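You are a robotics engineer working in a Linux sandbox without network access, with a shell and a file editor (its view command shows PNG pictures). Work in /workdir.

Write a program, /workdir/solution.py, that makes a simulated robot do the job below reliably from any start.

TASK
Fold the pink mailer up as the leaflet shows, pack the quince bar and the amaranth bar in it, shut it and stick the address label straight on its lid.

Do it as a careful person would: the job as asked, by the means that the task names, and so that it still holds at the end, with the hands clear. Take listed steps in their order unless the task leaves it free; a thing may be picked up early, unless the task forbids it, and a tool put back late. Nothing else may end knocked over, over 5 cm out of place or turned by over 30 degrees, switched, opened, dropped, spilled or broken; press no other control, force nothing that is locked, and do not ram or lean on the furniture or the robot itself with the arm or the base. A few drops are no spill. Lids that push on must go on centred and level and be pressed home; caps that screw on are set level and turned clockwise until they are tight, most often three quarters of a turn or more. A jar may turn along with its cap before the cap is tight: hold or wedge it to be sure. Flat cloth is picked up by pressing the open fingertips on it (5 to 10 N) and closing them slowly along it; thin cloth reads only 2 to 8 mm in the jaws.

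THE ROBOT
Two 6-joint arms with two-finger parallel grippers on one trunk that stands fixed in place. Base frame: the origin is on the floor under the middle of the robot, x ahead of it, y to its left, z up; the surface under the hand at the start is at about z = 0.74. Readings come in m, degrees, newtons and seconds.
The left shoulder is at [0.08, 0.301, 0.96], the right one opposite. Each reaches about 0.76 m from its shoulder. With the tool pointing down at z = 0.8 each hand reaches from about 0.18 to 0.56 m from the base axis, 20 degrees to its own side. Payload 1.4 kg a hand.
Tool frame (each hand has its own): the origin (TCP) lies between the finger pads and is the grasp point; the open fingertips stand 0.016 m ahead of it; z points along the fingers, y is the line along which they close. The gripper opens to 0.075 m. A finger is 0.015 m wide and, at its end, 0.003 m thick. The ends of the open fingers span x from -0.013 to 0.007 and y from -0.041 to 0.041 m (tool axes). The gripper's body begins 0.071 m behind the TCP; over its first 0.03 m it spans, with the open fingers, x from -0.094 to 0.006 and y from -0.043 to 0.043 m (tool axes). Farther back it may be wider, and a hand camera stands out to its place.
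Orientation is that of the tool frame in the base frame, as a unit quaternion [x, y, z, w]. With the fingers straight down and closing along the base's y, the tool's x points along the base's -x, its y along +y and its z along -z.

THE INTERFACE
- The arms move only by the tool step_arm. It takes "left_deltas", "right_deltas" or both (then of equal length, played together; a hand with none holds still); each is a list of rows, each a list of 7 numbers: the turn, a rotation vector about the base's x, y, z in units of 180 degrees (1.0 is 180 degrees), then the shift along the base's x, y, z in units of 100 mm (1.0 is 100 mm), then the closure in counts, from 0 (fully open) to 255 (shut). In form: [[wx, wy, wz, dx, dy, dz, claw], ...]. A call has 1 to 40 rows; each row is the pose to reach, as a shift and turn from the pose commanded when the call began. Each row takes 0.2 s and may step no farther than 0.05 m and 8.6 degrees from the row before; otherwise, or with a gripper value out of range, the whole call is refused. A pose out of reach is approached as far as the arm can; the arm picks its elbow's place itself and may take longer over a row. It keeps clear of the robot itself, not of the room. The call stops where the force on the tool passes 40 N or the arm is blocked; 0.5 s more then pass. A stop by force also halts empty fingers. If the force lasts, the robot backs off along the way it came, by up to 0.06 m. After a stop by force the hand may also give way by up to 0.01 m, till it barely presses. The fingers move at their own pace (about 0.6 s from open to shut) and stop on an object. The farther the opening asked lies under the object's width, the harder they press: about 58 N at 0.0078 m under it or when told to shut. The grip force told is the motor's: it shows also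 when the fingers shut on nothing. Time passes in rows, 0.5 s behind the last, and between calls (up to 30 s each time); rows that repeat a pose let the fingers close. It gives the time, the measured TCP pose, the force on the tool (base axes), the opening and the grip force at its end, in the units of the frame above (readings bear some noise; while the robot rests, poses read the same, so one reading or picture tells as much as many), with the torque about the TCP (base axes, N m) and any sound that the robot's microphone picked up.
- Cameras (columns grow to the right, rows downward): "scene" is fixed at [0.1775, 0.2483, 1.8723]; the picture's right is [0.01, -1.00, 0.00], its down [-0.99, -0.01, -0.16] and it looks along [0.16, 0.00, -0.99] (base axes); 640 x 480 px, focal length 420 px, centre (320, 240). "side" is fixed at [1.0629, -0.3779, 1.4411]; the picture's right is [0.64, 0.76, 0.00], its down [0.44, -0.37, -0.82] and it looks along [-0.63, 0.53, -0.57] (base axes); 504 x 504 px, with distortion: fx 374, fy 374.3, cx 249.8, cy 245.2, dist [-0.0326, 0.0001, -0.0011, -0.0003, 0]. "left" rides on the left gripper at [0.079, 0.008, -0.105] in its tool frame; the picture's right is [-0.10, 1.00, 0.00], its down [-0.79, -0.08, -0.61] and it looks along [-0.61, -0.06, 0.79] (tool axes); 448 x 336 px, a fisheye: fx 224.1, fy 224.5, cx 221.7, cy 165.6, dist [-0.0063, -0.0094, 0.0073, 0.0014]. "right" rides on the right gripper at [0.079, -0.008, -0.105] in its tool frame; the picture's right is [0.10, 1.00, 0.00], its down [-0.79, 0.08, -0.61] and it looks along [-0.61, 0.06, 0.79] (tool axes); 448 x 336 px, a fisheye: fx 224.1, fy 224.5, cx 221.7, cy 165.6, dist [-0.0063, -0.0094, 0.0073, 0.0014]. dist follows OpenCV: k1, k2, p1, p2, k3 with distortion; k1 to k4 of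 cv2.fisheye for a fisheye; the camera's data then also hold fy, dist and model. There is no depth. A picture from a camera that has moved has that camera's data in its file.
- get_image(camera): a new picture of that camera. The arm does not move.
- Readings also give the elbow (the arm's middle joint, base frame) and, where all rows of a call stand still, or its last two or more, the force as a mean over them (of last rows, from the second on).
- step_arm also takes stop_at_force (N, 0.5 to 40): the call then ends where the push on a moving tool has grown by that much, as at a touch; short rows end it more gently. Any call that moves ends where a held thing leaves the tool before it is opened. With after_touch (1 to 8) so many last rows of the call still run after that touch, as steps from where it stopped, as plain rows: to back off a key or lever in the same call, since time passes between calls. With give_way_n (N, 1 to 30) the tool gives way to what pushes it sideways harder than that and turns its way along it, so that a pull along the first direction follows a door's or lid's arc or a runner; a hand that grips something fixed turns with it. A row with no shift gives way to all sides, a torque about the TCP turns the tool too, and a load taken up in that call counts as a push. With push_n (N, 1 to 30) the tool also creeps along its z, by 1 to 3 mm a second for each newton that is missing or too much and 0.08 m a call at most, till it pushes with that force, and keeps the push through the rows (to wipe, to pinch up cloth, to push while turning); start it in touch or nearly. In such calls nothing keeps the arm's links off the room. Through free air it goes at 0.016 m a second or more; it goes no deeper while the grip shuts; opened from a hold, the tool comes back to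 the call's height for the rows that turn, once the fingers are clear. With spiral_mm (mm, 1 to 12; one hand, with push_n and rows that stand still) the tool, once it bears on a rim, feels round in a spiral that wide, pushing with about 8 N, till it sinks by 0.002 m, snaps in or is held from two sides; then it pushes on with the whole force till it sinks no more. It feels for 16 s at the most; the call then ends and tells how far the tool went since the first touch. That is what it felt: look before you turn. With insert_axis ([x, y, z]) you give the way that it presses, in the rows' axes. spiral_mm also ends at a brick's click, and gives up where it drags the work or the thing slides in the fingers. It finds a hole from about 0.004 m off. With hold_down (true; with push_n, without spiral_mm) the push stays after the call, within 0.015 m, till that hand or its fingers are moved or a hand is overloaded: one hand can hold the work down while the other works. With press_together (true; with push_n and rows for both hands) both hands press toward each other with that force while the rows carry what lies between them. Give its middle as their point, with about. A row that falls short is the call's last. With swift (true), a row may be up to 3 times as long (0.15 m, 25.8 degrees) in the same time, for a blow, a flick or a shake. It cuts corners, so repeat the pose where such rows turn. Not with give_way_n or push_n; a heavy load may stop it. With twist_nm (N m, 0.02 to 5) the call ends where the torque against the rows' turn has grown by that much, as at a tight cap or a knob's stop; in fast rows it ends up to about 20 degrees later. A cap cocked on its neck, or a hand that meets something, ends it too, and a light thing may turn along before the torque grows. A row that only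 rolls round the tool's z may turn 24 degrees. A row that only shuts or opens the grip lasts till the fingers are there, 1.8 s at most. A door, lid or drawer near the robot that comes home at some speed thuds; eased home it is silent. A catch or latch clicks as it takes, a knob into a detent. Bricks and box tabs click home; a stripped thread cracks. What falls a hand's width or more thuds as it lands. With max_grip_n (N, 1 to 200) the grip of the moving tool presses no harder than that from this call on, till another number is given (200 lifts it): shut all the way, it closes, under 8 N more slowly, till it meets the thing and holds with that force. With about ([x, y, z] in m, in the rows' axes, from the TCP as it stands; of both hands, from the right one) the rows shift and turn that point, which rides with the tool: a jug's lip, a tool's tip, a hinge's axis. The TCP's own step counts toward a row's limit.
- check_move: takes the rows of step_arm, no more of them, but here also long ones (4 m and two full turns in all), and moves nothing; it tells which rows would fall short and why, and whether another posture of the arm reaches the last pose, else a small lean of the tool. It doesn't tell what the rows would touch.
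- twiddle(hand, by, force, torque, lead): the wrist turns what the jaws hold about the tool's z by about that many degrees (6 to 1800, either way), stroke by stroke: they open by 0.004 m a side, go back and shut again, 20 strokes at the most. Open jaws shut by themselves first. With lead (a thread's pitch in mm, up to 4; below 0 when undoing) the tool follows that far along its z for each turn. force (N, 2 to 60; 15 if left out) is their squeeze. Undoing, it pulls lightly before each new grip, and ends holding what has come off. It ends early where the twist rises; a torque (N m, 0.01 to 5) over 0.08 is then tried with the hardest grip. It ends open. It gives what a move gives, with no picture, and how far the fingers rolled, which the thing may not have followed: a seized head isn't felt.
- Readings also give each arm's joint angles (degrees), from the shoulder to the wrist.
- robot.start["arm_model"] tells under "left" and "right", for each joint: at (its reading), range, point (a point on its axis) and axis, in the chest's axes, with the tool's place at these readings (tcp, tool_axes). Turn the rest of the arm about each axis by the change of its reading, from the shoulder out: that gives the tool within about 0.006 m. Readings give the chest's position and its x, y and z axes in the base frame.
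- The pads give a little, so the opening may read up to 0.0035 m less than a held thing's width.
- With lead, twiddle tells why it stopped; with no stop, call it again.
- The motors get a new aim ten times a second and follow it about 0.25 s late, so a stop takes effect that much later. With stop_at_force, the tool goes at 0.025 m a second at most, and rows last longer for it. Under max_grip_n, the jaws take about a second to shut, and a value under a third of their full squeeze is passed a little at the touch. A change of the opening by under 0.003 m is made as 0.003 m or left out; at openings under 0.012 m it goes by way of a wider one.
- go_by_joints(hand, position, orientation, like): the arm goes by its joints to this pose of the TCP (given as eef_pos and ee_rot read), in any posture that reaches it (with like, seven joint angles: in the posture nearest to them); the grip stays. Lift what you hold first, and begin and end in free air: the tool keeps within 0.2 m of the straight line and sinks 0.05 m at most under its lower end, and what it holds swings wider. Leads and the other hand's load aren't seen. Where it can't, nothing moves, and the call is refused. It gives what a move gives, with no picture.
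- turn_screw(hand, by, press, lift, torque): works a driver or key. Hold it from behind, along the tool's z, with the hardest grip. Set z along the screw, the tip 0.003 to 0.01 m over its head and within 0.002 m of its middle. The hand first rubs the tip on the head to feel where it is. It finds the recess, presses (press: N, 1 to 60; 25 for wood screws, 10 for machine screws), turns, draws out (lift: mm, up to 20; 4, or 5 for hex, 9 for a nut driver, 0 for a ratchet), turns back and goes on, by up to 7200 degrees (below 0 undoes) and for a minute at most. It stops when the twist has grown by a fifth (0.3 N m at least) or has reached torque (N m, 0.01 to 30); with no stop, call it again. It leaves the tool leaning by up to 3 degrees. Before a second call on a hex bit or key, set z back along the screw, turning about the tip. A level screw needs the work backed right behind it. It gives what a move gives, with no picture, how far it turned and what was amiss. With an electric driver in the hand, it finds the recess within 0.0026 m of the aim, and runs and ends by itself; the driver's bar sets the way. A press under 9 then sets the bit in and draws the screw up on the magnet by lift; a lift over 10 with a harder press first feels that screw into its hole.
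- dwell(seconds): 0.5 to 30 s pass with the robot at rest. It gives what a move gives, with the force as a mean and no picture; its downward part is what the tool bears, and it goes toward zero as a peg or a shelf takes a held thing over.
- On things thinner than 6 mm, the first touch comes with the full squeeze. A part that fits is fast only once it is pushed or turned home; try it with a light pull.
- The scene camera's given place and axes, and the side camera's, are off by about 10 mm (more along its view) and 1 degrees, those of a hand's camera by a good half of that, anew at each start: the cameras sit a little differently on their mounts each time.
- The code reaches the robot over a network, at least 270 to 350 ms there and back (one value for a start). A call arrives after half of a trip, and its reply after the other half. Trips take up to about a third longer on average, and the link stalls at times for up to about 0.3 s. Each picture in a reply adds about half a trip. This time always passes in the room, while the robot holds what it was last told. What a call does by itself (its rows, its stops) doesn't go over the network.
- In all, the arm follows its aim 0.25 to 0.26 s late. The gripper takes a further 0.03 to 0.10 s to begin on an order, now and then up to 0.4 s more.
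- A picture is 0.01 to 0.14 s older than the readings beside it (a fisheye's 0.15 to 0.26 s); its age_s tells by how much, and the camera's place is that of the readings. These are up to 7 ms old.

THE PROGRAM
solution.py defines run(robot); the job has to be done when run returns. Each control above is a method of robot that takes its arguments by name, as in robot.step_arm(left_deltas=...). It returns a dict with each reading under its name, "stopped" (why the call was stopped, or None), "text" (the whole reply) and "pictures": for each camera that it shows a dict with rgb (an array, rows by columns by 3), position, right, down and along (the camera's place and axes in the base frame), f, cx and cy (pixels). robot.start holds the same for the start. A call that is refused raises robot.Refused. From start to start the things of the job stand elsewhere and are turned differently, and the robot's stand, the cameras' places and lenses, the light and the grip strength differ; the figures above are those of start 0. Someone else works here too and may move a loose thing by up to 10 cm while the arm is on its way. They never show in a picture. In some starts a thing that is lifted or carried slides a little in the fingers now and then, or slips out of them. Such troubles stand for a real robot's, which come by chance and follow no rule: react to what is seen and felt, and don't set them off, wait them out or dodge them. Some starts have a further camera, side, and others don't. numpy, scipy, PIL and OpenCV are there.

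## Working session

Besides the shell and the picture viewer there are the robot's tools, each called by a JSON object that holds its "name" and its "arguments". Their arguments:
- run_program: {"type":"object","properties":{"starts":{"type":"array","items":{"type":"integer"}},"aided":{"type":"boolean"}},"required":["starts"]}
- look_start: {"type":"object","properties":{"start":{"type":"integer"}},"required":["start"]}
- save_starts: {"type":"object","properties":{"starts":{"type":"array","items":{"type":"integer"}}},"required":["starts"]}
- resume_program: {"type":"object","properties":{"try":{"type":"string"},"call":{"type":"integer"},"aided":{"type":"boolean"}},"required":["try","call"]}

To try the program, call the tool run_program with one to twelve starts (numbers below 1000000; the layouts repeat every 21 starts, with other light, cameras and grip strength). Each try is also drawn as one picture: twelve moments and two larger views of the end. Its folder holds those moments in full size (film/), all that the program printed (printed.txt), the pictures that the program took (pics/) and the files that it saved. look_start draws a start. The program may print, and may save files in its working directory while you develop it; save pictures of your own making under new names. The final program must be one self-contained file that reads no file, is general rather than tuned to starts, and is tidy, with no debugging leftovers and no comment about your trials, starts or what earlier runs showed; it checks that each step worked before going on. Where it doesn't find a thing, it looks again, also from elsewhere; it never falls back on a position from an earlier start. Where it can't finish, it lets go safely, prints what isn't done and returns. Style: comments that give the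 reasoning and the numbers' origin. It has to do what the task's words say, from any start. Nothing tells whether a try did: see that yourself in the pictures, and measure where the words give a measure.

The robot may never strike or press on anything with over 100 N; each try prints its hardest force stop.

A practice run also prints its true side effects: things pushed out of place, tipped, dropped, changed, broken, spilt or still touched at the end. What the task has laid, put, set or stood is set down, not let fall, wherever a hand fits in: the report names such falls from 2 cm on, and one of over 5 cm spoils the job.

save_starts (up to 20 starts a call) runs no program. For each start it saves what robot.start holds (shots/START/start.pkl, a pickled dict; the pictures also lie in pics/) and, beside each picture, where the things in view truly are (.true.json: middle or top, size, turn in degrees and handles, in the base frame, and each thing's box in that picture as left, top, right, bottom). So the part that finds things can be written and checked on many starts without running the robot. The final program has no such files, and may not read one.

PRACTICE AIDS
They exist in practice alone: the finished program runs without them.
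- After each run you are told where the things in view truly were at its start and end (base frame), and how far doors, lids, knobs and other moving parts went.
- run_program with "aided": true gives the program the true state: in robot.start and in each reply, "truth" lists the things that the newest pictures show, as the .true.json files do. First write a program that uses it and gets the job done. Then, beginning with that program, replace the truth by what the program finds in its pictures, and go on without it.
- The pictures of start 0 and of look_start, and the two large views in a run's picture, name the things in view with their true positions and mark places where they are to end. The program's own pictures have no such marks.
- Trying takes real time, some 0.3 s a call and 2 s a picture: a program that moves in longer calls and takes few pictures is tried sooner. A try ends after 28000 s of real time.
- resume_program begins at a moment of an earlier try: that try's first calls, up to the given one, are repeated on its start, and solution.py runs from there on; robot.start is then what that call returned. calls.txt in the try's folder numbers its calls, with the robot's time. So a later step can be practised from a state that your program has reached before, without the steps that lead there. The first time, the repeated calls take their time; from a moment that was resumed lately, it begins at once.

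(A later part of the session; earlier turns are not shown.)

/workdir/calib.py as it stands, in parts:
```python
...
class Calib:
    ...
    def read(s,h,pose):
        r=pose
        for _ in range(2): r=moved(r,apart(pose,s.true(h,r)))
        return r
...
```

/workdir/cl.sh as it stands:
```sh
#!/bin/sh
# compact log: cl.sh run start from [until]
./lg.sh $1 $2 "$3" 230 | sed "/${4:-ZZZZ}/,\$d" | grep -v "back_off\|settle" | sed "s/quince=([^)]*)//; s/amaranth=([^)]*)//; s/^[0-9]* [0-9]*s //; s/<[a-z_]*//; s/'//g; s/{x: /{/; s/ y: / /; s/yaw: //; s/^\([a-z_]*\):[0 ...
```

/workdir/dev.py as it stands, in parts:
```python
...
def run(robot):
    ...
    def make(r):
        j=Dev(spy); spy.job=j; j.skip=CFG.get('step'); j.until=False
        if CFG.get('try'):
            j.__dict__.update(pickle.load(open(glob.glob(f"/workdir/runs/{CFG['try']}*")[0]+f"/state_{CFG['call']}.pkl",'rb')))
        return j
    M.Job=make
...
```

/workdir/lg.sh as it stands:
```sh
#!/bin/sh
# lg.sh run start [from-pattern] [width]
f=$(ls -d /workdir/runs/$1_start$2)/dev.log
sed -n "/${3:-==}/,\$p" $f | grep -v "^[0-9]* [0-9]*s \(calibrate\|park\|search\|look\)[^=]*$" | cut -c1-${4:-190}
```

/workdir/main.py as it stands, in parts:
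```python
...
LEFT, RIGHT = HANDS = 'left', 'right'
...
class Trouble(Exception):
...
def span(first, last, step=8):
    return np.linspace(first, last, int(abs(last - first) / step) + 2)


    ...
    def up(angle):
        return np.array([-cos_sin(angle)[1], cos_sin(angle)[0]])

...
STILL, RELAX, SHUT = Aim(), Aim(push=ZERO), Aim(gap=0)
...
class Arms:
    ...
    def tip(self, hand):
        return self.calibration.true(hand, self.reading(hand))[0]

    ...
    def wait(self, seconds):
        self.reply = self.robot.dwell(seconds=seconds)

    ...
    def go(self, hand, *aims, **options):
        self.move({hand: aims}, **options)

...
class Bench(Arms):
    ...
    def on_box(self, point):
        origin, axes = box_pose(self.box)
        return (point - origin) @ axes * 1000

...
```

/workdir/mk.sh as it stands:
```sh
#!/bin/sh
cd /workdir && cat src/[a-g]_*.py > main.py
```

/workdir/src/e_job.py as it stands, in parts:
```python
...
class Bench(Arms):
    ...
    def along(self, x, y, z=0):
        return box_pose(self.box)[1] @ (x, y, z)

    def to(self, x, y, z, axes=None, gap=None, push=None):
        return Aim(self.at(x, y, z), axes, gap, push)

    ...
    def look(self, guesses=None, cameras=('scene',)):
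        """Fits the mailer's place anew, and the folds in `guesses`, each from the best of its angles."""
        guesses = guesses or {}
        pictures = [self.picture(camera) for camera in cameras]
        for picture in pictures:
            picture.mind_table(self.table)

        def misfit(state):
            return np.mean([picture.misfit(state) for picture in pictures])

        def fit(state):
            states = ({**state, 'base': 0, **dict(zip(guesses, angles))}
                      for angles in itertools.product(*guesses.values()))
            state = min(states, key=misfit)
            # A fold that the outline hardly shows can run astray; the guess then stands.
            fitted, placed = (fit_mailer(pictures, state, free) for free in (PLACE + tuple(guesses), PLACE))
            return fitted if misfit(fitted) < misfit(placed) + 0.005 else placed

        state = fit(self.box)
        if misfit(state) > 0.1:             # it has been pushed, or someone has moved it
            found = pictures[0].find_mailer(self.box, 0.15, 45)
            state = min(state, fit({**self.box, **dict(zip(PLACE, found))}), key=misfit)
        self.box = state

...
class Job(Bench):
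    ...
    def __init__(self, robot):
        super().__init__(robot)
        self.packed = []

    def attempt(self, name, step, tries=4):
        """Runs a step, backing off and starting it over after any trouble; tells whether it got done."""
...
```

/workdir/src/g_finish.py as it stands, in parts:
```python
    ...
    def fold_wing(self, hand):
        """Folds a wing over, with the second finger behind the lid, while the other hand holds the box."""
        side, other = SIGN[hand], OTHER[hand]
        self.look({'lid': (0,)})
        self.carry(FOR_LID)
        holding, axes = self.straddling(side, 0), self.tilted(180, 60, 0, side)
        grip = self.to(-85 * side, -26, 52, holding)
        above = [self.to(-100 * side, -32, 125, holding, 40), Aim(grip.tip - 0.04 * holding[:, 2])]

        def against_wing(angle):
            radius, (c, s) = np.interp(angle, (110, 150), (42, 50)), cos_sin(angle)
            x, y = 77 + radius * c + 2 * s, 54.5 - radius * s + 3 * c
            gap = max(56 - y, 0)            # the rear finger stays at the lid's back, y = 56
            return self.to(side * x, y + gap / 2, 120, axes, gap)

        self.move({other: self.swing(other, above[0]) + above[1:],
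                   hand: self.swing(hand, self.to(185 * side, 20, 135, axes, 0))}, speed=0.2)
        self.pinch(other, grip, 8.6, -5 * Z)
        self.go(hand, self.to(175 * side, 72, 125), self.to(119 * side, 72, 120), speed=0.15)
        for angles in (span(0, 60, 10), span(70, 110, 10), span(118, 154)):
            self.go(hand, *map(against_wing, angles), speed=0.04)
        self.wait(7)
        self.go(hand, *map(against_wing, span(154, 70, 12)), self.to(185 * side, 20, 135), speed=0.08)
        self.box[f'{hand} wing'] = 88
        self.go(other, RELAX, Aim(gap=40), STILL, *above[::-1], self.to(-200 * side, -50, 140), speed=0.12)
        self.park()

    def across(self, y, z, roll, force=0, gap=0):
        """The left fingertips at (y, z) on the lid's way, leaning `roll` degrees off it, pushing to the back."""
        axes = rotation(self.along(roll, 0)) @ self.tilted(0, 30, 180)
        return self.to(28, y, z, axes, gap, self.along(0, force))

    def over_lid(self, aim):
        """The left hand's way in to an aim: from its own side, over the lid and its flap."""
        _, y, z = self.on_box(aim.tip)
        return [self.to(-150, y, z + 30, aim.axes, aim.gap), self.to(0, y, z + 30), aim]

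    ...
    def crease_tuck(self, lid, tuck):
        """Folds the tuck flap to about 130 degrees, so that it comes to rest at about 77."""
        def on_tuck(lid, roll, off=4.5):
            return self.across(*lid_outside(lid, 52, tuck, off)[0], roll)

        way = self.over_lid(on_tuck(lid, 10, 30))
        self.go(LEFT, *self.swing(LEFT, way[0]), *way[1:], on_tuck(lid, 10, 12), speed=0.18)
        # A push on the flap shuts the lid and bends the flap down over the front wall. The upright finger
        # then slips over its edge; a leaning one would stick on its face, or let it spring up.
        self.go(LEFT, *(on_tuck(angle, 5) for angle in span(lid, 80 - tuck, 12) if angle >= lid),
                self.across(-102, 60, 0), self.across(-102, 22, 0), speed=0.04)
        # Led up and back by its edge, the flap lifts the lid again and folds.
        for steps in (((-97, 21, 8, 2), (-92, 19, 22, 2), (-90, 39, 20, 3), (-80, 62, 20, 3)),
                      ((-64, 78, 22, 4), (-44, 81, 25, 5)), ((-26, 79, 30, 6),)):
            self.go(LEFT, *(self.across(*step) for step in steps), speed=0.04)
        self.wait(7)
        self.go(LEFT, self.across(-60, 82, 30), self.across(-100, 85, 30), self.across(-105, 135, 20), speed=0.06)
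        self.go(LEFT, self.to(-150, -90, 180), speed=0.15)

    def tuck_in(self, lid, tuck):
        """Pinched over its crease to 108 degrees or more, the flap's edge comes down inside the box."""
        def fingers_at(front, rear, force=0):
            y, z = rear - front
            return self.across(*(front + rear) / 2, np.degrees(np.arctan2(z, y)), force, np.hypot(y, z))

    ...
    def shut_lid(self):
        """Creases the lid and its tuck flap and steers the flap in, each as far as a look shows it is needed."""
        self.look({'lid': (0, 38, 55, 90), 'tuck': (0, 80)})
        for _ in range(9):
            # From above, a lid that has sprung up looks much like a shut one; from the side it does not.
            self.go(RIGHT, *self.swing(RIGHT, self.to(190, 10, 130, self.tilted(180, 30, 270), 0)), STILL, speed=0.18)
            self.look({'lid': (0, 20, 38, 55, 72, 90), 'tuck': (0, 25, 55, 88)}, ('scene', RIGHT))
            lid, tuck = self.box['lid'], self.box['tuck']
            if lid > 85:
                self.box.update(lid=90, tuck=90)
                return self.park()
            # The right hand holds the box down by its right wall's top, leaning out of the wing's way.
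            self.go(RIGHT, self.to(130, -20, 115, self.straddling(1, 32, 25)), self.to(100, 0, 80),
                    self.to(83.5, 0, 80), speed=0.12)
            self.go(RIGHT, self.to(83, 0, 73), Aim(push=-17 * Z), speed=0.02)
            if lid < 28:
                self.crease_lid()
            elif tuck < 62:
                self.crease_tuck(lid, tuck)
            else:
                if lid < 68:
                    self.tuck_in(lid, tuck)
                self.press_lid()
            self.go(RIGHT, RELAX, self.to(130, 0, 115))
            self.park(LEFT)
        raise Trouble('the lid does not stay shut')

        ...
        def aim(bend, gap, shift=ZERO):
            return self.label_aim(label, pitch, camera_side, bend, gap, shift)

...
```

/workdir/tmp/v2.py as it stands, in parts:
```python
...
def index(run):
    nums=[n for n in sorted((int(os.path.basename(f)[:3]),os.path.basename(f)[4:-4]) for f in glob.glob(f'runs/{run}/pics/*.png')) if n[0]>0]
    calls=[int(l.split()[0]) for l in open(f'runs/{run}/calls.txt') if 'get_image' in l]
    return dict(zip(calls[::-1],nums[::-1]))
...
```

View /workdir/tmp/o.png

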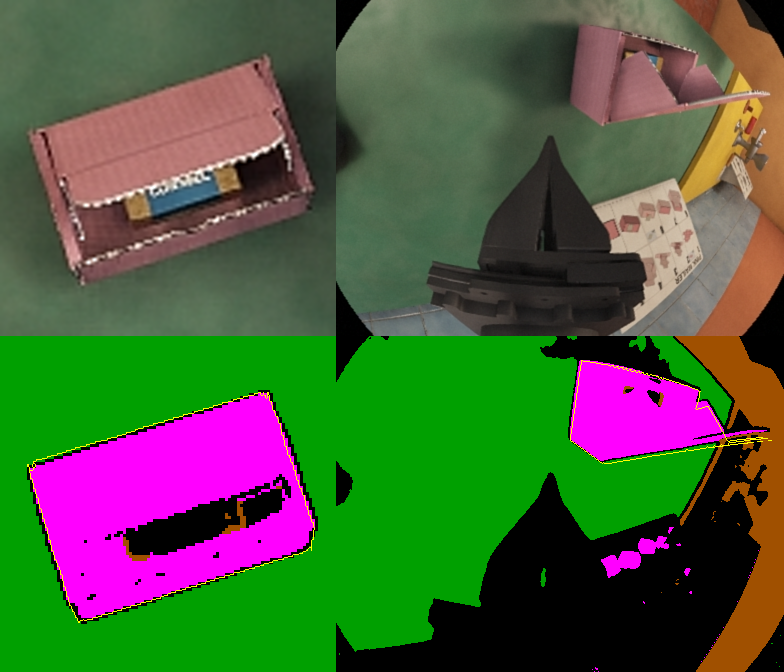

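```bash
cd /workdir && python - <<'EOF'
p='src/g_finish.py'; s=open(p).read()
s=s.replace("""        self.look({'lid': (0, 38, 55, 90), 'tuck': (0, 80)})
        for _ in range(9):
""","""        def guesses():
            return {'lid': (0, 20, 38, 55, 72, 90)} | ({'tuck': (0, 25, 55, 88)} if 'tuck' in self.box else {})

        self.look(guesses())
        for _ in range(9):
""")
s=s.replace("""            self.look({'lid': (0, 20, 38, 55, 72, 90), 'tuck': (0, 25, 55, 88)}, ('scene', RIGHT))
            lid, tuck = self.box['lid'], self.box['tuck']
""","""            self.look(guesses(), ('scene', RIGHT))
            lid, tuck = self.box['lid'], self.box.get('tuck', 0)
""")
s=s.replace("""        way = self.over_lid(on_tuck(lid, 10, 30))
""","""        self.box['tuck'] = 77
        way = self.over_lid(on_tuck(lid, 10, 30))
""")
open(p,'w').write(s)
p='src/e_job.py'; s=open(p).read()
s=s.replace("        state = fit(self.box)\n","        state = fit(fit(self.box))          # the second round picks its guesses at the right place\n")
open(p,'w').write(s)
EOF
./mk.sh; cat cfg.json
```

```text
{"try":"081_start1","call":341,"step":"shut","tries":2,"off":[0,-6],"until":"shut"}
```

{"name": "resume_program", "arguments": {"try": "081_start1", "call": 341, "aided": true}}

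```text
start 1: the program crashed; ended at 1007 s after 0 calls; force stops 0; side effects: none; picture: runs/085_start1/film.png
truly, at the start (base frame, m): pink mailer middle [0.464, -0.027, 0.741], turned -83.0 degrees; quince bar middle [0.437, 0.374, 0.75], turned -72.0 degrees; pink mailer inside top [0.468, -0.027, 0.743], turned -83.0 degrees; amaranth bar middle [0.633, 0.421, 0.749], turned -158.0 degrees; address label middle [0.471, -0.412, 0.815], turned -58.0 degrees; pink mailer front wall middle [0.379, -0.038, 0.741], turned to 0.0 degrees (shut 90.0, open 0.0); pink mailer left front ear middle [0.367, 0.069, 0.741], turned to -0.0 degrees (shut 90.0, open 0.0); pink mailer right front ear middle [0.393, -0.145, 0.741], turned to -0.0 degrees (shut 90.0, open 0.0); pink mailer left inner wall middle [0.44, 0.167, 0.741], turned to -0.0 degrees (shut 90.0, open 0.0); pink mailer left wall top middle [0.444, 0.131, 0.741], turned to -0.0 degrees (shut 90.0, open 0.0); pink mailer left outer wall middle [0.449, 0.094, 0.741], turned to -0.0 degrees (shut 90.0, open 0.0); pink mailer right outer wall middle [0.479, -0.149, 0.741], turned to -0.0 degrees (shut 90.0, open 0.0); pink mailer right wall top middle [0.483, -0.186, 0.741], turned to -0.0 degrees (shut 90.0, open 0.0); pink mailer left back ear middle [0.534, 0.09, 0.741], turned to 0.0 degrees (shut 90.0, open 0.0); pink mailer right inner wall middle [0.488, -0.222, 0.741], turned to -0.0 degrees (shut 90.0, open 0.0); pink mailer back wall middle [0.549, -0.017, 0.741], turned to -0.0 degrees (shut 90.0, open 0.0)
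truly, at the end (base frame, m): pink mailer middle [0.401, 0.076, 0.741], turned -79.0 degrees; quince bar middle [0.403, 0.07, 0.753], turned -77.0 degrees; pink mailer inside top [0.405, 0.077, 0.743], turned -79.0 degrees; amaranth bar middle [0.401, 0.071, 0.772], turned 103.0 degrees; address label middle [0.471, -0.412, 0.815], turned -58.0 degrees; label feeder middle [0.508, -0.389, 0.777], turned -58.0 degrees; pink mailer left wall top middle [0.384, 0.159, 0.809], turned to 91.1 degrees (shut 90.0, open 0.0); pink mailer left lid wing middle [0.414, 0.156, 0.86], turned to 92.7 degrees (shut 90.0, open 0.0)
truly, parts that move: pink mailer front wall turns from 90 (shut) to 0 (open) degrees: 0 at the start, -2.3 to 140.9 on the way, 89.5 at the end; pink mailer left front ear turns from 90 (shut) to 0 (open) degrees: -0 at the start, -12.2 to 165.9 on the way, 89.5 at the end; pink mailer right front ear turns from 90 (shut) to 0 (open) degrees: -0 at the start, -12.2 to 145.6 on the way, 89.4 at the end; pink mailer left inner wall turns from 90 (shut) to 0 (open) degrees: -0 at the start, -1.3 to 112.5 on the way, 88.3 at the end; pink mailer left wall top turns from 90 (shut) to 0 (open) degrees: -0 at the start, -2 to 94.5 on the way, 91.1 at the end; pink mailer left outer wall turns from 90 (shut) to 0 (open) degrees: -0 at the start, -5.5 to 90.6 on the way, 89.6 at the end; pink mailer right outer wall turns from 90 (shut) to 0 (open) degrees: -0 at the start, -0.1 to 90.4 on the way, 89.6 at the end; pink mailer right wall top turns from 90 (shut) to 0 (open) degrees: -0 at the start, -0 to 99.3 on the way, 92.9 at the end
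Traceback (most recent call last):
  File "solution.py", line 7, in run
    def run(robot): dev.run(robot)
                    ~~~~~~~^^^^^^^
  File "/workdir/dev.py", line 86, in run
    else: M.run(spy)
          ~~~~~^^^^^
  File "/workdir/main.py", line 1740, in run
    job = Job(robot)
  File "/workdir/dev.py", line 80, in make
    j.__dict__.update(pickle.load(open(glob.glob(f"/workdir/runs/{CFG['try']}*")[0]+f"/state_{CFG['call']}.pkl",'rb')))
                                  ~~~~^^^^^^^^^^^^^^^^^^^^^^^^^^^^^^^^^^^^^^^^^^^^^^^^^^^^^^^^^^^^^^^^^^^^^^^^^^^^^^^
FileNotFoundError: [Errno 2] No such file or directory: '/workdir/runs/081_start17/state_341.pkl'
```

```bash
cd /workdir && ./cl.sh 085 1 "== shut"
```

```text
(no output)
```

```bash
cd /workdir && sed -i "s|glob.glob(f\"/workdir/runs/{CFG\['try'\]}\*\")\[0\]+f\"/state|f\"/workdir/runs/{CFG['try']}/state|" dev.py && grep -n "state_" dev.py | cut -c1-150
```

```text
68:        pickle.dump(st,open(f'state_{r.n}.pkl','wb')); r.say(f'== {name} (call {r.n})'); t=time.process_time()
80:            j.__dict__.update(pickle.load(open(f"/workdir/runs/{CFG['try']}/state_{CFG['call']}.pkl",'rb')))
```

{"name": "resume_program", "arguments": {"try": "081_start1", "call": 341, "aided": true}}

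```text
start 1: the program ran to its end; ended at 1912 s after 280 calls; force stops 0; side effects: none; picture: runs/086_start1/film.png
truly, at the start (base frame, m): pink mailer middle [0.464, -0.027, 0.741], turned -83.0 degrees; quince bar middle [0.437, 0.374, 0.75], turned -72.0 degrees; pink mailer inside top [0.468, -0.027, 0.743], turned -83.0 degrees; amaranth bar middle [0.633, 0.421, 0.749], turned -158.0 degrees; address label middle [0.471, -0.412, 0.815], turned -58.0 degrees; pink mailer front wall middle [0.379, -0.038, 0.741], turned to 0.0 degrees (shut 90.0, open 0.0); pink mailer left front ear middle [0.367, 0.069, 0.741], turned to -0.0 degrees (shut 90.0, open 0.0); pink mailer right front ear middle [0.393, -0.145, 0.741], turned to -0.0 degrees (shut 90.0, open 0.0); pink mailer left inner wall middle [0.44, 0.167, 0.741], turned to -0.0 degrees (shut 90.0, open 0.0); pink mailer left wall top middle [0.444, 0.131, 0.741], turned to -0.0 degrees (shut 90.0, open 0.0); pink mailer left outer wall middle [0.449, 0.094, 0.741], turned to -0.0 degrees (shut 90.0, open 0.0); pink mailer right outer wall middle [0.479, -0.149, 0.741], turned to -0.0 degrees (shut 90.0, open 0.0); pink mailer right wall top middle [0.483, -0.186, 0.741], turned to -0.0 degrees (shut 90.0, open 0.0); pink mailer left back ear middle [0.534, 0.09, 0.741], turned to 0.0 degrees (shut 90.0, open 0.0); pink mailer right inner wall middle [0.488, -0.222, 0.741], turned to -0.0 degrees (shut 90.0, open 0.0); pink mailer back wall middle [0.549, -0.017, 0.741], turned to -0.0 degrees (shut 90.0, open 0.0)
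truly, at the end (base frame, m): pink mailer middle [0.418, 0.08, 0.741], turned -90.0 degrees; address label middle [0.471, -0.412, 0.815], turned -58.0 degrees; label feeder middle [0.508, -0.389, 0.777], turned -58.0 degrees
truly, parts that move: pink mailer front wall turns from 90 (shut) to 0 (open) degrees: 0 at the start, 0 to 90.8 on the way, 90.1 at the end; pink mailer left front ear turns from 90 (shut) to 0 (open) degrees: -0 at the start, -0 to 89.5 on the way, 89.5 at the end; pink mailer right front ear turns from 90 (shut) to 0 (open) degrees: -0 at the start, -0 to 89.4 on the way, 89.4 at the end; pink mailer left inner wall turns from 90 (shut) to 0 (open) degrees: -0 at the start, -0 to 90.1 on the way, 90.1 at the end; pink mailer left wall top turns from 90 (shut) to 0 (open) degrees: -0 at the start, -0 to 91.1 on the way, 89.3 at the end; pink mailer left outer wall turns from 90 (shut) to 0 (open) degrees: -0 at the start, -0 to 89.6 on the way, 89.6 at the end; pink mailer right outer wall turns from 90 (shut) to 0 (open) degrees: -0 at the start, -0 to 90.4 on the way, 89.6 at the end; pink mailer right wall top turns from 90 (shut) to 0 (open) degrees: -0 at the start, -0 to 94.9 on the way, 94.1 at the end
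Trouble while trying to shut the lid: the lid does not stay shut
Trouble while trying to shut the lid: the lid does not stay shut
Not done: shut the lid; stick the label on
```

```bash
cd /workdir && ./cl.sh 086 1 "== shut"; ./cl.sh 081 1 "== fold the right side" "== pack"; sed -n '/def lift_side_flap/,/def pack/p' main.py
```

```text
== shut the lid (call 341)|
look scene box=(401,76,-79) label=(471,-412,815,-58) LT=91 LW=93|
 look {393, 76, -78, lid: 1} true (401, 76, -79) {lid: None}|
shut_lid R[189,9,128]w0f5 RW=87 RT=93 RO=90 RI=86 RFE=89 lid=-1 tuck=-1 back=90 front=90 LI=88|look right |
 look {386, 74, -79, lid: 0} true (401, 76, -79) {lid: -1}|
shut_lid R[83,0,81]w0f4 | R[84,-9,67]w0f20|crease_lid L[29,80,158]w0f6 | L[29,12,129]w0f5 lid=41| L[29,-8,91]w0f5 lid=75| L[-150,50,188]w0f5 lid=39|shut_lid R[131,0,116]w0f2 LO=90| R[192,10,130]w0f4| look {383, 74, -78, lid: 41} true (401, 76, -79) {lid: 39}|
shut_lid R[84,-3,81]w0f2 | R[84,-9,68]w0f18|crease_tuck L[30,-38,191]w0f4 | L[30,-105,23]w0f4 lid=87 tuck=26| L[26,-86,59]w0f6 box=(405,76,-81) lid=79 back=86| L[22,-41,82]w0f10 box=(417,74,-88) lid=51 tuck=72| L[29,-14,88]w0f5 lid=33 tuck=91| tuck=53| L[29,-105,135]w0f3 lid=40 tuck=45 back=89| L[-150,-91,179]w0f2|shut_lid R[131,-1,115]w0f2 | R[191,8,130]w0f7| look {400, 73, -88, lid: 41, tuck: 46} true (417, 74, -88) {lid: 40, tuck: 45}|
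shut_lid R[83,0,82]w0f3 LFE=90| R[85,-9,67]w0f20|crease_tuck L[29,-64,162]w0f2 | L[29,-104,21]w0f2 lid=70 tuck=55| L[31,-70,67]w0f3 lid=47 tuck=45| L[32,-29,91]w0f3 lid=29 tuck=56| L[32,-9,93]w0f3 lid=22 tuck=67|| L[29,-106,135]w0f2 lid=38 tuck=45| L[-150,-90,180]w0f2|shut_lid R[129,-1,116]w0f2 | R[192,9,130]w0f1| look {401, 73, -88, lid: 39, tuck: 46} true (417, 74, -88) {lid: 38, tuck: 45}|
shut_lid R[84,-1,81]w0f6 | R[85,-8,67]w0f22|crease_tuck L[31,-62,163]w0f3 | L[29,-104,22]w0f3 lid=72 tuck=55| L[30,-70,67]w0f3 lid=46 tuck=45| L[32,-30,92]w0f5 lid=29 tuck=55| L[32,-8,93]w0f5 lid=21 tuck=70|| L[29,-105,134]w0f4 lid=38 tuck=45| L[-147,-89,179]w0f3|shut_lid R[131,1,116]w0f3 | R[191,7,131]w0f3| look {400, 74, -88, lid: 39, tuck: 44} true (417, 74, -88) {lid: 38, tuck: 45}|
shut_lid R[85,-1,81]w0f4 | R[86,-9,67]w0f23|crease_tuck L[28,-62,166]w0f4 | L[26,-104,22]w0f2 lid=63 tuck=60| L[31,-69,66]w0f2 lid=47 tuck=45| L[31,-31,91]w0f4 lid=28 tuck=55| L[31,-11,92]w0f5 lid=22 tuck=68|| L[29,-104,134]w0f3 lid=38 tuck=45| L[-154,-91,179]w0f3|shut_lid R[131,0,115]w0f3 | R[192,10,131]w0f5| look {400, 74, -88, lid: 38, tuck: 47} true (417, 74, -88) {lid: 38, tuck: 45}|
shut_lid R[86,-1,81]w0f3 | R[86,-9,68]w0f21|crease_tuck L[29,-60,163]w0f2 | L[27,-105,22]w0f2 lid=69 tuck=55| L[31,-71,69]w0f6 lid=46 tuck=45| L[31,-30,91]w0f4 lid=28 tuck=55| L[31,-10,92]w0f6 lid=22 tuck=68|| L[28,-105,134]w0f2 lid=38 tuck=45| L[-148,-92,179]w0f3|shut_lid R[132,1,115]w0f2 | R[191,9,133]w0f3| look {400, 74, -88, lid: 38, tuck: 45} true (417, 75, -88) {lid: 38, tuck: 45}|
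shut_lid R[84,0,82]w0f4 | R[87,-7,68]w0f19|crease_tuck L[29,-60,168]w0f3 | L[27,-103,22]w0f3 lid=70 tuck=55| L[30,-70,67]w0f2 lid=46 tuck=45| L[31,-30,92]w0f3 lid=29 tuck=55| L[31,-10,93]w0f4 lid=22 tuck=68|| L[28,-105,135]w0f2 lid=38 tuck=45| L[-150,-92,180]w0f1|shut_lid R[131,-2,116]w0f3 | R[190,9,131]w0f3| look {400, 74, -89, lid: 38, tuck: 46} true (417, 75, -89) {lid: 38, tuck: 45}|
shut_lid R[85,-1,80]w0f5 | R[86,-8,67]w0f22|crease_tuck L[29,-60,164]w0f2 | L[28,-103,22]w0f3 lid=70 tuck=55| L[31,-69,66]w0f2 lid=46 tuck=45| L[32,-30,92]w0f5 lid=28 tuck=54| L[32,-8,94]w0f6 lid=21 tuck=68|| L[29,-106,135]w0f5 lid=37 tuck=45| L[-150,-92,181]w0f2|shut_lid R[131,1,114]w0f6 box=(417,76,-89) | R[192,10,133]w0f1| look {400, 75, -89, lid: 38, tuck: 45} true (417, 76, -89) {lid: 38, tuck: 45}|
shut_lid R[85,0,80]w0f2 | R[87,-8,68]w0f21|crease_tuck L[29,-59,169]w0f3 | L[27,-103,21]w0f3 lid=71 tuck=55| L[30,-69,67]w0f2 lid=46 tuck=45| L[30,-30,92]w0f3 lid=29 tuck=54| L[30,-8,93]w0f4 lid=22 tuck=68|| L[29,-106,135]w0f4 lid=37 tuck=45| L[-151,-91,182]w0f4|shut_lid R[131,1,113]w0f3 | TROUBLE the lid does not stay shut [] 1639| BACK OFF| look {405, 77, -89, lid: 38, tuck: 25} true (418, 76, -89) {lid: 38, tuck: 45}|
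shut_lid R[192,8,130]w0f3 | look {402, 76, -89, lid: 38, tuck: 46} true (418, 76, -89) {lid: 38, tuck: 45}|
shut_lid R[85,-1,80]w0f3 | R[86,-8,67]w0f22|crease_tuck L[30,-63,165]w0f2 | L[28,-104,22]w0f3 lid=66 tuck=61| L[30,-68,68]w0f4 lid=46 tuck=45| L[30,-28,91]w0f4 lid=26 tuck=59| L[30,-8,94]w0f3 lid=20 tuck=69|| L[28,-104,134]w0f2 lid=37 tuck=45| L[-153,-90,179]w0f4|shut_lid R[131,0,115]w0f3 | R[190,10,130]w0f4| look {401, 77, -89, lid: 38, tuck: 45} true (418, 77, -89) {lid: 37, tuck: 45}|
shut_lid R[84,-1,80]w0f4 | R[85,-8,67]w0f20|crease_tuck L[28,-62,167]w0f2 | L[27,-104,22]w0f3 lid=63 tuck=60| L[32,-70,67]w0f3 lid=47 tuck=45| L[32,-29,92]w0f4 lid=27 tuck=56| L[32,-9,93]w0f7 lid=21 tuck=69|| L[26,-105,134]w0f4 lid=37 tuck=45| L[-151,-90,180]w0f3|shut_lid R[130,2,113]w0f3 box=(418,78,-89) | R[191,11,130]w0f3| look {401, 77, -89, lid: 38, tuck: 46} true (418, 78, -89) {lid: 37, tuck: 45}|
shut_lid R[85,0,78]w0f4 | R[86,-7,67]w0f21|crease_tuck L[29,-61,165]w0f4 | L[28,-103,23]w0f2 lid=70 tuck=55| L[29,-69,67]w0f2 lid=46 tuck=45| L[31,-29,93]w0f2 lid=28 tuck=55| L[31,-8,94]w0f4 lid=21 tuck=68|| L[30,-105,135]w0f2 lid=37 tuck=45| L[-151,-91,179]w0f2|shut_lid R[130,1,114]w0f3 | R[190,11,129]w0f6| look {401, 78, -89, lid: 38, tuck: 44} true (418, 78, -89) {lid: 37, tuck: 45}|
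shut_lid R[83,0,81]w0f4 | R[85,-7,67]w0f22|crease_tuck L[28,-60,168]w0f3 | L[28,-104,22]w0f5 lid=70 tuck=55| L[30,-69,69]w0f1 lid=46 tuck=45| L[31,-28,92]w0f4 lid=27 tuck=56| L[31,-8,95]w0f4 lid=21 tuck=67|| L[27,-106,134]w0f2 lid=37 tuck=45| L[-149,-90,178]w0f3|shut_lid R[130,1,115]w0f3 | R[191,12,130]w0f3| look {401, 78, -89, lid: 38, tuck: 44} true (418, 78, -89) {lid: 37, tuck: 45}|
shut_lid R[82,-1,81]w0f3 | R[83,-10,66]w0f23|crease_tuck L[29,-58,169]w0f2 | L[27,-102,21]w0f3 lid=71 tuck=56| L[30,-68,68]w0f3 lid=46 tuck=45| L[31,-29,93]w0f4 lid=27 tuck=55| L[31,-8,95]w0f4 lid=20 tuck=67|| L[29,-106,134]w0f2 lid=37 tuck=45| L[-151,-90,179]w0f3|shut_lid R[131,1,113]w0f3 | R[189,10,132]w0f4| look {402, 79, -89, lid: 38, tuck: 45} true (418, 79, -89) {lid: 37, tuck: 45}|
shut_lid R[83,0,82]w0f1 | R[84,-8,67]w0f22|crease_tuck L[27,-58,167]w0f2 | L[27,-103,23]w0f2 lid=71 tuck=55| L[31,-69,69]w0f3 lid=45 tuck=45| L[32,-29,93]w0f6 lid=27 tuck=56| L[32,-8,94]w0f6 lid=20 tuck=69|| L[29,-106,135]w0f3 box=(418,80,-89) lid=37 tuck=45| L[-150,-89,179]w0f4|shut_lid R[131,-2,114]w0f2 | R[190,9,130]w0f4| look {402, 79, -89, lid: 37, tuck: 45} true (418, 80, -89) {lid: 37, tuck: 45}|
shut_lid R[84,2,79]w0f5 | R[85,-7,67]w0f22|crease_tuck L[28,-58,168]w0f3 | L[26,-103,23]w0f4 lid=70 tuck=55| L[31,-70,68]w0f2 lid=46 tuck=45| L[30,-30,93]w0f4 lid=28 tuck=54| L[30,-8,95]w0f4 lid=20 tuck=68|| L[28,-105,134]w0f4 lid=37 tuck=45| L[-150,-93,180]w0f4|shut_lid R[131,-1,115]w0f4 | R[191,11,131]w0f2| look {402, 79, -89, lid: 37, tuck: 44} true (418, 80, -89) {lid: 37, tuck: 45}|
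shut_lid R[84,0,80]w0f4 | R[85,-7,67]w0f23|crease_tuck L[28,-59,168]w0f4 | L[27,-103,23]w0f5 lid=70 tuck=55| L[30,-69,68]w0f1 lid=46 tuck=45| L[32,-28,93]w0f4 lid=27 tuck=56| L[32,-7,95]w0f4 lid=20 tuck=68|| L[27,-104,135]w0f4 lid=36 tuck=45| L[-150,-93,180]w0f2|shut_lid R[129,2,114]w0f4 | R[190,12,131]w0f7| look {402, 80, -90, lid: 37, tuck: 43} true (418, 80, -90) {lid: 36, tuck: 45}|
shut_lid R[82,1,80]w0f2 | R[85,-6,67]w0f20|crease_tuck L[27,-56,169]w0f1 | L[27,-104,22]w0f2 lid=71 tuck=55| L[31,-69,66]w0f1 lid=45 tuck=45| L[30,-28,91]w0f5 lid=28 tuck=58| L[30,-7,93]w0f4 lid=20 tuck=70|| L[27,-104,133]w0f3 lid=36 tuck=45| L[-150,-90,178]w0f2|shut_lid R[130,0,113]w0f2 | TROUBLE the lid does not stay shut [] 1639| BACK OFF|
== fold the right side wall (call 227)|
 look {366, 106, -82, RO: 3, RT: 23, RI: 1} true (391, 106, -89) {RO: 0, RT: 0, RI: 0}|
carry R[26,-52,84]w44f7 |pinch R[20,-50,50]w3f5 box=(379,110,-83,tilt3)|carry R[16,-37,49]w3f2 box=(393,111,-90,tilt2)| R[52,-93,107]w35f5 box=(392,111,-90)| look {360, 107, -81} true (392, 111, -90) {}|
carry R[25,-54,82]w44f7 |pinch R[21,-52,47]w3f4 box=(370,117,-81,tilt2)|carry R[18,-32,49]w3f4 box=(392,117,-90,tilt2)| R[53,-92,107]w35f6 box=(392,117,-90)| look {387, 119, -90} true (392, 117, -90) {}|
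carry R[24,-55,83]w44f7 |pinch R[20,-53,50]w3f1 box=(396,117,-90,tilt2)|carry R[35,-55,49]w3f2 box=(393,102,-90,tilt2)| R[52,-93,108]w35f5 box=(392,102,-90)| look {383, 103, -89} true (392, 102, -90) {}|
fold_side L[-37,-54,88]w44f3 |pinch L[-39,-55,48]w3f14 box=(388,103,-89)|lift_side_flap R[211,-33,11]w60f2 | R[212,-33,5]w60f13| L[-38,-55,48]w3f16 R[195,-32,7]w60f6| R[173,-34,64]w60f4 RO=4 RT=28 RI=16|| L[-38,-56,48]w3f13 R[210,-30,60]w60f6 RO=0 RT=11 RI=4| R[210,-29,12]w60f3| R[61,-30,108]w60f6 RO=53 RT=65 RI=15|| R[196,-31,131]w60f3 RT=35 RI=6|roll_side R[186,-14,47]w0f4 RO=26| R[100,-14,68]w50f3 RFE=89 RO=82 RT=47| R[76,-18,57]w68f2 RO=90 RT=69 RI=13 RBE=90| R[79,-19,40]w46f2 RT=99 RI=42| R[81,-18,30]w32f5 RI=62|seat_side R[72,-8,19]w35f4 RI=58| R[84,-8,20]w8f5 RT=70 RI=110| R[83,-9,28]w22f3| R[83,-8,28]w9f1| R[85,-11,22]w9f24 HEARD click RT=81 RI=99| R[84,-9,23]w22f5| R[84,-41,88]w28f5| R[83,-6,85]w0f3| R[86,-10,91]w0f3 RT=95 RI=85|fold_side R[191,-34,140]w0f3 | L[-178,-50,139]w36f3|
    def lift_side_flap(self, hand):
        """Breaks the flap's creases with a pad on its edge, so that its end stays off the table."""
        side, other = SIGN[hand], OTHER[hand]
        axes = self.straddling(side, 6, 15)

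        def edge(x, z, inward=0, down=0):
            return self.pad(side * x, -30, z, axes, self.along(-side * inward, 0, -down))

        # Pushed end on with 6 N, the 68 mm inner wall rises about the double crease at x = 160.
        holding = self.aim[other].push
        self.go(hand, *self.swing(hand, edge(240, 90)), edge(240, 6), speed=0.2)
        self.go(hand, edge(240, 0), edge(240, 0, 0, 5), speed=0.012)
        self.move({hand: [edge(228, 0, 3, 5), edge(228, 0, 6, 5), edge(228, 0, 6, 2), STILL],
                   other: [Aim(push=holding + self.along(3 * side, 0))]}, speed=0.03)
        arc = ((3, 6), (10, 6), (17, 5), (25, 4), (35, 4), (45, 3), (55, 3), (64, 3))
        self.go(hand, *(edge(*(68 * np.array(cos_sin(angle)) + (160, 0)), *force * np.array(cos_sin(angle)))
                        for angle, force in arc), speed=0.05)
        self.wait(4)
        self.move({hand: [edge(238, 55)], other: [Aim(push=holding)]})
        # The pad then gets under the raised end and pushes on, which breaks the crease at the base too.
        self.go(hand, edge(240, 5), speed=0.15)
        self.go(hand, *(edge(x, z, 2) for x, z in (
            (222, 5), (212, 13), (200, 29), (188, 48), (160, 72), (130, 90), (95, 100))), speed=0.06)
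        self.wait(3)
        self.go(hand, edge(140, 90), edge(215, 80), edge(225, 125), speed=0.12)

    def roll_side(self, hand):
        """The outer finger stands the wall up, and the inner one rolls the inner wall over the ears."""
        side = SIGN[hand]

        def inner_finger(x, z, outward, gap, inward=0, down=0):
            c, s = cos_sin(outward)
            return self.to(side * (x + gap / 2 * c), -14, z - gap / 2 * s, self.straddling(side, outward), gap,
                           self.along(-side * inward, 0, -down))

        def on_inner_wall(angle, radius, outward, gap):
            c, s = cos_sin(angle)           # over the horizontal, about the wall's top at (86, 69)
            return inner_finger(86 - radius * c + 3 * s, 69 + radius * s + 3 * c, outward, gap, 4 * s, 4 * c)

        self.go(hand, inner_finger(228, 120, 36, 0), inner_finger(220, 54, 36, 0), inner_finger(185, 48, 48, 0),
                speed=0.12)
        self.go(hand, *(inner_finger(*step, 1) for step in (
            (165, 52, 48, 0), (150, 64, 48, 15), (132, 76, 48, 35), (110, 82, 50, 50), (85, 84, 50, 50))), speed=0.06)
        self.go(hand, inner_finger(62, 84, 50, 52, 3, 1), on_inner_wall(20, 42, 45, 68), speed=0.06)
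        for steps in (((0, 42, 32, 58), (-15, 42, 24, 52), (-30, 42, 15, 46)), ((-45, 42, 8, 38), (-58, 44, 0, 32))):
            self.go(hand, *(on_inner_wall(*step) for step in steps), speed=0.06)

    def seat_side(self, hand):
        """Squeezes the double wall flat and drags its tab down into the slot; tells whether it clicked."""
        side = SIGN[hand]
        self.heard = ''
        self.go(hand, self.to(77 * side, -8, 30, self.straddling(side, 0), 34, ZERO), self.to(77 * side, -8, 16),
                speed=0.05)
        for grip in (12, 18):
            # A hard squeeze low down takes the tab over the floor; three plies of card read 8.5 mm.
            self.go(hand, self.to(84 * side, -8, 17, gap=0), STILL, STILL, speed=0.03, max_grip_n=200)
            if not 6 < self.width(hand) < 12:
                break
            self.go(hand, Aim(gap=22), STILL, self.to(83 * side, -8, 28), speed=0.03)
            self.go(hand, self.to(84 * side, -8, 28, gap=0), STILL, STILL, STILL, max_grip_n=grip)
            self.go(hand, self.to(84 * side, -8, 20, push=-12 * Z), STILL, speed=0.008)
            self.go(hand, self.to(84 * side, -8, 22, gap=22, push=ZERO), speed=0.05, max_grip_n=200)
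            if 'click' in self.heard:
                break
        self.go(hand, Aim(gap=28, push=ZERO), self.to(85 * side, -40, 90), max_grip_n=200)
        if 'click' not in self.heard:
            return False
        # The tab clicks 8 degrees short of square; a press on the wall's top takes it all the way down.
        self.go(hand, self.to(84 * side, -6, 84, gap=0), STILL)
        self.go(hand, self.to(83 * side, -4, 72), Aim(push=-13 * Z), STILL, RELAX, self.to(85 * side, -10, 92), speed=0.03)
        return True

    def fold_side(self, hand):
        side, other = SIGN[hand], OTHER[hand]
        self.look({f'{hand} outer': (0, 30, 60), f'{hand} top': (0, 40), f'{hand} inner': (0, 40)})
        self.carry(FOR_SIDES)
        # A fingertip on the base would not withstand the side pushes; a pinch of the front wall does.
        self.go(other, *self.swing(other, self.to(-60 * side, -62, 125, self.tilted(0, 46, 180, side), 44)),
                self.to(-38 * side, -54, 85), speed=0.2)
        self.pinch(other, self.to(-38 * side, -52, 50), 2.5, -12 * Z)
        for attempt in range(4):
            if attempt:
                self.go(hand, self.to(190 * side, -30, 115), speed=0.12)
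                self.square_back(hand)
                self.go(hand, self.to(215 * side, 0, 115), speed=0.12)
            if attempt % 2 == 0:
                self.lift_side_flap(hand)
            self.roll_side(hand)
            if self.seat_side(hand):
                break
        else:
            raise Trouble(f'the tab of the {hand} wall does not click home')
        self.box.update({f'{hand} {name}': 90 for name in ('outer', 'top', 'inner', 'front ear', 'back ear')},
                        front=89, back=89)
        self.go(hand, self.to(130 * side, -40, 130), self.to(190 * side, -35, 140, self.straddling(side, 15, 15)),
                speed=0.15)
        self.go(other, RELAX, Aim(gap=36), STILL, self.to(-38 * side, -54, 85), self.to(-90 * side, -62, 125),
                self.to(-180 * side, -50, 140, self.tilted(0, 20, 180, side)), speed=0.15)
        self.park()

    # ------------------------------------------------------------------------------------- packing

    def pack(self, name):
```

```bash
cd /workdir && python - <<'EOF'
p='src/g_finish.py'; s=open(p).read()
old=s[s.index("        # A push on the flap shuts the lid and bends"):s.index("        self.wait(7)\n        self.go(LEFT, self.across(-60, 82, 30)")]
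new='''        # A push on the flap shuts the lid and bends the flap down over the front wall. The upright finger
        # then slips over its edge; a leaning one would stick on its face, or let it spring up.
        low = max(22, 0.8 * tuck)
        self.go(LEFT, *(on_tuck(angle, 5) for angle in span(lid, max(lid, min(80, 105 - tuck)), 12)),
                self.across(-101, 60, 0), self.across(-101, low, 0), speed=0.04)
        # Bent to 40 degrees, the flap holds the finger up at y = -99, and so tells where it truly is.
        for y in range(-96, -70, 5):
            self.go(LEFT, self.across(y, low, 0), STILL, speed=0.04)
            reached = self.on_box(self.tip(LEFT))[1]
            if y - reached > 10:
                break
        shift = np.clip(reached + 99, -10, 3)
        # Led up and back by its edge, the flap lifts the lid again and folds.
        steps = ((-92, 20, 22, 3), (-89, 39, 20, 3), (-80, 60, 20, 3), (-64, 78, 22, 4), (-44, 81, 25, 5),
                 (-26, 79, 30, 6))
        self.go(LEFT, *(self.across(y - max(-shift, 0) * (y < -70) + max(shift, 0), *rest) for y, *rest in steps if y + shift > reached), speed=0.04)
'''
new=new.replace("self.across(y - max(-shift, 0) * (y < -70) + max(shift, 0), *rest) for y, *rest in steps if y + shift > reached), speed=0.04)","self.across(y + shift, *rest) for y, *rest in steps if y + shift > reached),\n                speed=0.04)")
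s=s.replace(old,new); open(p,'w').write(s)
EOF
./mk.sh; grep -n "TROUBLE\|look {" runs/086_start1/dev.log | head -5 | cut -c1-60; grep -n "shut_lid" runs/086_start1/dev.log | sed -n '8,16p' | cut -c1-60
```

```text
3:   look {'x': 393, 'y': 76, 'yaw': -78, 'lid': 1} true (40
7:   look {'x': 386, 'y': 74, 'yaw': -79, 'lid': 0} true (40
19:   look {'x': 383, 'y': 74, 'yaw': -78, 'lid': 41} true (
35:   look {'x': 400, 'y': 73, 'yaw': -88, 'lid': 41, 'tuck'
51:   look {'x': 401, 'y': 73, 'yaw': -88, 'lid': 39, 'tuck'
11:349 1028s crease_lid:1559<shut_lid L[29,12,129]w0f5 lid=4
12:350 1030s crease_lid:1559<shut_lid L[29,-8,91]w0f5 lid=75
13:351 1034s crease_lid:1562<shut_lid L[-150,50,188]w0f5 lid
14:352 1037s shut_lid:1637 R[131,0,116]w0f2 LO=90
15:353 1040s park:775<shut_lid L[-496,-90,211]w0f2 
16:354 1042s shut_lid:1619 R[192,10,130]w0f4 
17:355 1042s look:877<shut_lid scene 
18:356 1042s look:877<shut_lid right 
20:357 1046s shut_lid:1626 R[84,-3,81]w0f2 
```

```bash
cd /workdir && python - <<'EOF'
p='src/g_finish.py'; s=open(p).read()
old=s[s.index("        # Bent to 40 degrees, the flap holds"):s.index("        self.wait(7)\n        self.go(LEFT, self.across(-60, 82, 30)")]
new='''        for y in range(-96, -70, 5):
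            self.go(LEFT, self.across(y, low, 0), STILL, speed=0.04)
            lag = self.on_box(self.aim[LEFT].tip)[1] - self.on_box(self.tip(LEFT))[1]
            if lag > 10:
                break
        # Bent to 40 degrees, a fresh flap holds the finger up at y = -99: that tells the hand's own error.
        error = np.clip(y - lag + 99, -8, 12) if lag > 10 and tuck < 30 else 0
        self.lid_offset += error
        # Led up and back by its edge, the flap lifts the lid again and folds.
        steps = ((-92, 20, 22, 3), (-89, 39, 20, 3), (-80, 60, 20, 3), (-64, 78, 22, 4), (-44, 81, 25, 5),
                 (-26, 79, 30, 6))
        self.go(LEFT, *(self.across(*step) for step in steps if step[0] > y - lag - error), speed=0.04)
'''
s=s.replace(old,new).replace("return self.to(28, y, z, axes, gap, self.along(0, force))","return self.to(28, y + self.lid_offset, z, axes, gap, self.along(0, force))"); open(p,'w').write(s)
p='src/e_job.py'; s=open(p).read()
s=s.replace("        self.packed = []\n","        self.packed = []\n        self.lid_offset = 0\n"); open(p,'w').write(s)
EOF
./mk.sh; echo '{"try":"081_start1","call":341,"step":"shut","tries":1,"off":[0,-6],"until":"shut"}' > cfg.json; sed -i 's/for _ in range(9):/for _ in range(7):/' src/g_finish.py; ./mk.sh
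```

```text
(no output)
```

{"name": "resume_program", "arguments": {"try": "081_start1", "call": 341, "aided": true}}

```text
start 1: the program ran to its end; ended at 1371 s after 128 calls; force stops 0; side effects: none; picture: runs/087_start1/film.png
truly, at the start (base frame, m): pink mailer middle [0.464, -0.027, 0.741], turned -83.0 degrees; quince bar middle [0.437, 0.374, 0.75], turned -72.0 degrees; pink mailer inside top [0.468, -0.027, 0.743], turned -83.0 degrees; amaranth bar middle [0.633, 0.421, 0.749], turned -158.0 degrees; address label middle [0.471, -0.412, 0.815], turned -58.0 degrees; pink mailer front wall middle [0.379, -0.038, 0.741], turned to 0.0 degrees (shut 90.0, open 0.0); pink mailer left front ear middle [0.367, 0.069, 0.741], turned to -0.0 degrees (shut 90.0, open 0.0); pink mailer right front ear middle [0.393, -0.145, 0.741], turned to -0.0 degrees (shut 90.0, open 0.0); pink mailer left inner wall middle [0.44, 0.167, 0.741], turned to -0.0 degrees (shut 90.0, open 0.0); pink mailer left wall top middle [0.444, 0.131, 0.741], turned to -0.0 degrees (shut 90.0, open 0.0); pink mailer left outer wall middle [0.449, 0.094, 0.741], turned to -0.0 degrees (shut 90.0, open 0.0); pink mailer right outer wall middle [0.479, -0.149, 0.741], turned to -0.0 degrees (shut 90.0, open 0.0); pink mailer right wall top middle [0.483, -0.186, 0.741], turned to -0.0 degrees (shut 90.0, open 0.0); pink mailer left back ear middle [0.534, 0.09, 0.741], turned to 0.0 degrees (shut 90.0, open 0.0); pink mailer right inner wall middle [0.488, -0.222, 0.741], turned to -0.0 degrees (shut 90.0, open 0.0); pink mailer back wall middle [0.549, -0.017, 0.741], turned to -0.0 degrees (shut 90.0, open 0.0)
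truly, at the end (base frame, m): pink mailer middle [0.42, 0.074, 0.741], turned -90.0 degrees; address label middle [0.471, -0.412, 0.815], turned -58.0 degrees; label feeder middle [0.508, -0.389, 0.777], turned -58.0 degrees
truly, parts that move: pink mailer front wall turns from 90 (shut) to 0 (open) degrees: 0 at the start, 0 to 91 on the way, 90.3 at the end; pink mailer left front ear turns from 90 (shut) to 0 (open) degrees: -0 at the start, -0 to 89.5 on the way, 89.5 at the end; pink mailer right front ear turns from 90 (shut) to 0 (open) degrees: -0 at the start, -0 to 89.4 on the way, 89.4 at the end; pink mailer left inner wall turns from 90 (shut) to 0 (open) degrees: -0 at the start, -0 to 89.2 on the way, 89.2 at the end; pink mailer left wall top turns from 90 (shut) to 0 (open) degrees: -0 at the start, -0 to 91.1 on the way, 90.2 at the end; pink mailer left outer wall turns from 90 (shut) to 0 (open) degrees: -0 at the start, -0 to 89.6 on the way, 89.6 at the end; pink mailer right outer wall turns from 90 (shut) to 0 (open) degrees: -0 at the start, -0 to 90.4 on the way, 89.6 at the end; pink mailer right wall top turns from 90 (shut) to 0 (open) degrees: -0 at the start, -0 to 95 on the way, 94 at the end
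Trouble while trying to shut the lid: the lid does not stay shut
Not done: shut the lid; stick the label on
```

```bash
cd /workdir && ./cl.sh 087 1 "== shut" | tail -n +6 | head -5; echo '{"try":"081_start1","call":341,"step":"shut","tries":1,"until":"shut","box":{"tuck":45}}' > cfg.json; sed -i "s|^        return j$|        j.box.update(CFG.get('box',{})); return j|" dev.py; grep -n "shut_lid:1637" runs/086_start1/dev.log | head -3 | cut -c1-50
```

```text
shut_lid R[84,-1,80]w0f6 | R[84,-9,67]w0f21|crease_lid L[29,80,158]w0f7 | L[29,13,129]w0f4 lid=40| L[29,-9,91]w0f4 lid=74| L[-149,50,188]w0f3 lid=38|shut_lid R[132,0,116]w0f3 LO=90| R[192,10,130]w0f6| look {383, 74, -78, lid: 40} true (401, 76, -78) {lid: 38}|
shut_lid R[84,-3,81]w0f3 | R[84,-9,68]w0f19|crease_tuck L[30,-37,191]w0f4 | L[31,-105,23]w0f4 lid=87 tuck=26| L[30,-104,22]w0f5| L[30,-104,23]w0f6| L[27,-21,86]w0f6 box=(418,74,-88) lid=38 tuck=84 back=87|| L[29,-110,135]w0f5 lid=42 tuck=48| L[-150,-91,179]w0f2 back=90|shut_lid R[131,-1,114]w0f2 | R[190,8,130]w0f5| look {400, 73, -88, lid: 43, tuck: 49} true (418, 74, -88) {lid: 42, tuck: 48}|
shut_lid R[83,-1,82]w0f4 LFE=90| R[85,-8,67]w0f22|crease_tuck L[29,-72,155]w0f3 | L[30,-107,39]w0f3 lid=58| L[29,-104,38]w0f4 tuck=54| L[28,-101,38]w0f5 tuck=59| L[28,-95,38]w0f5 lid=55 tuck=66| L[28,-91,38]w0f5 tuck=71| L[28,-88,38]w0f5 tuck=76| L[27,-84,37]w0f4 tuck=82 back=87| L[31,-14,93]w0f4 lid=26 tuck=61|| L[28,-111,132]w0f3 lid=42 tuck=46| L[-148,-91,178]w0f4 back=90|shut_lid R[131,0,115]w0f3 | R[190,10,129]w0f4| look {401, 73, -88, lid: 43, tuck: 47} true (418, 74, -89) {lid: 42, tuck: 46}|
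shut_lid R[85,-1,81]w0f4 | R[86,-9,68]w0f20|crease_tuck L[29,-73,155]w0f2 | L[29,-107,37]w0f2 lid=58 tuck=50| L[28,-105,36]w0f2 tuck=54| L[28,-100,37]w0f5 tuck=61| L[28,-96,36]w0f4 tuck=67| L[28,-93,36]w0f5 lid=55 tuck=71| L[27,-88,37]w0f5 tuck=77| L[27,-85,36]w0f6 tuck=83 back=87| L[32,-14,92]w0f4 lid=25 tuck=64|| L[29,-109,134]w0f4 lid=42 tuck=47| L[-152,-91,181]w0f3 back=90|shut_lid R[131,-1,116]w0f4 | R[190,9,133]w0f4| look {401, 74, -89, lid: 43, tuck: 48} true (419, 74, -89) {lid: 42, tuck: 47}|
shut_lid R[82,-2,80]w0f3 | R[85,-9,68]w0f18|crease_tuck L[28,-71,155]w0f1 | L[30,-106,40]w0f2 lid=57| L[29,-104,38]w0f4 tuck=53| L[29,-100,38]w0f5 tuck=60| L[28,-96,37]w0f5 tuck=66| L[28,-91,37]w0f5 lid=54 tuck=72| L[28,-88,36]w0f5 tuck=77| L[28,-84,37]w0f6 tuck=82 back=87| L[32,-14,92]w0f3 lid=26 tuck=62|| L[29,-109,134]w0f3 lid=42 tuck=47| L[-148,-92,178]w0f4 back=90|shut_lid R[133,1,115]w0f3 | R[191,9,132]w0f4| look {402, 73, -89, lid: 43, tuck: 48} true (419, 74, -89) {lid: 42, tuck: 47}|
14:352 1037s shut_lid:1637 R[131,0,116]w0f2 LO=90
30:367 1085s shut_lid:1637 R[131,-1,115]w0f2 
46:382 1134s shut_lid:1637 R[129,-1,116]w0f2 
```

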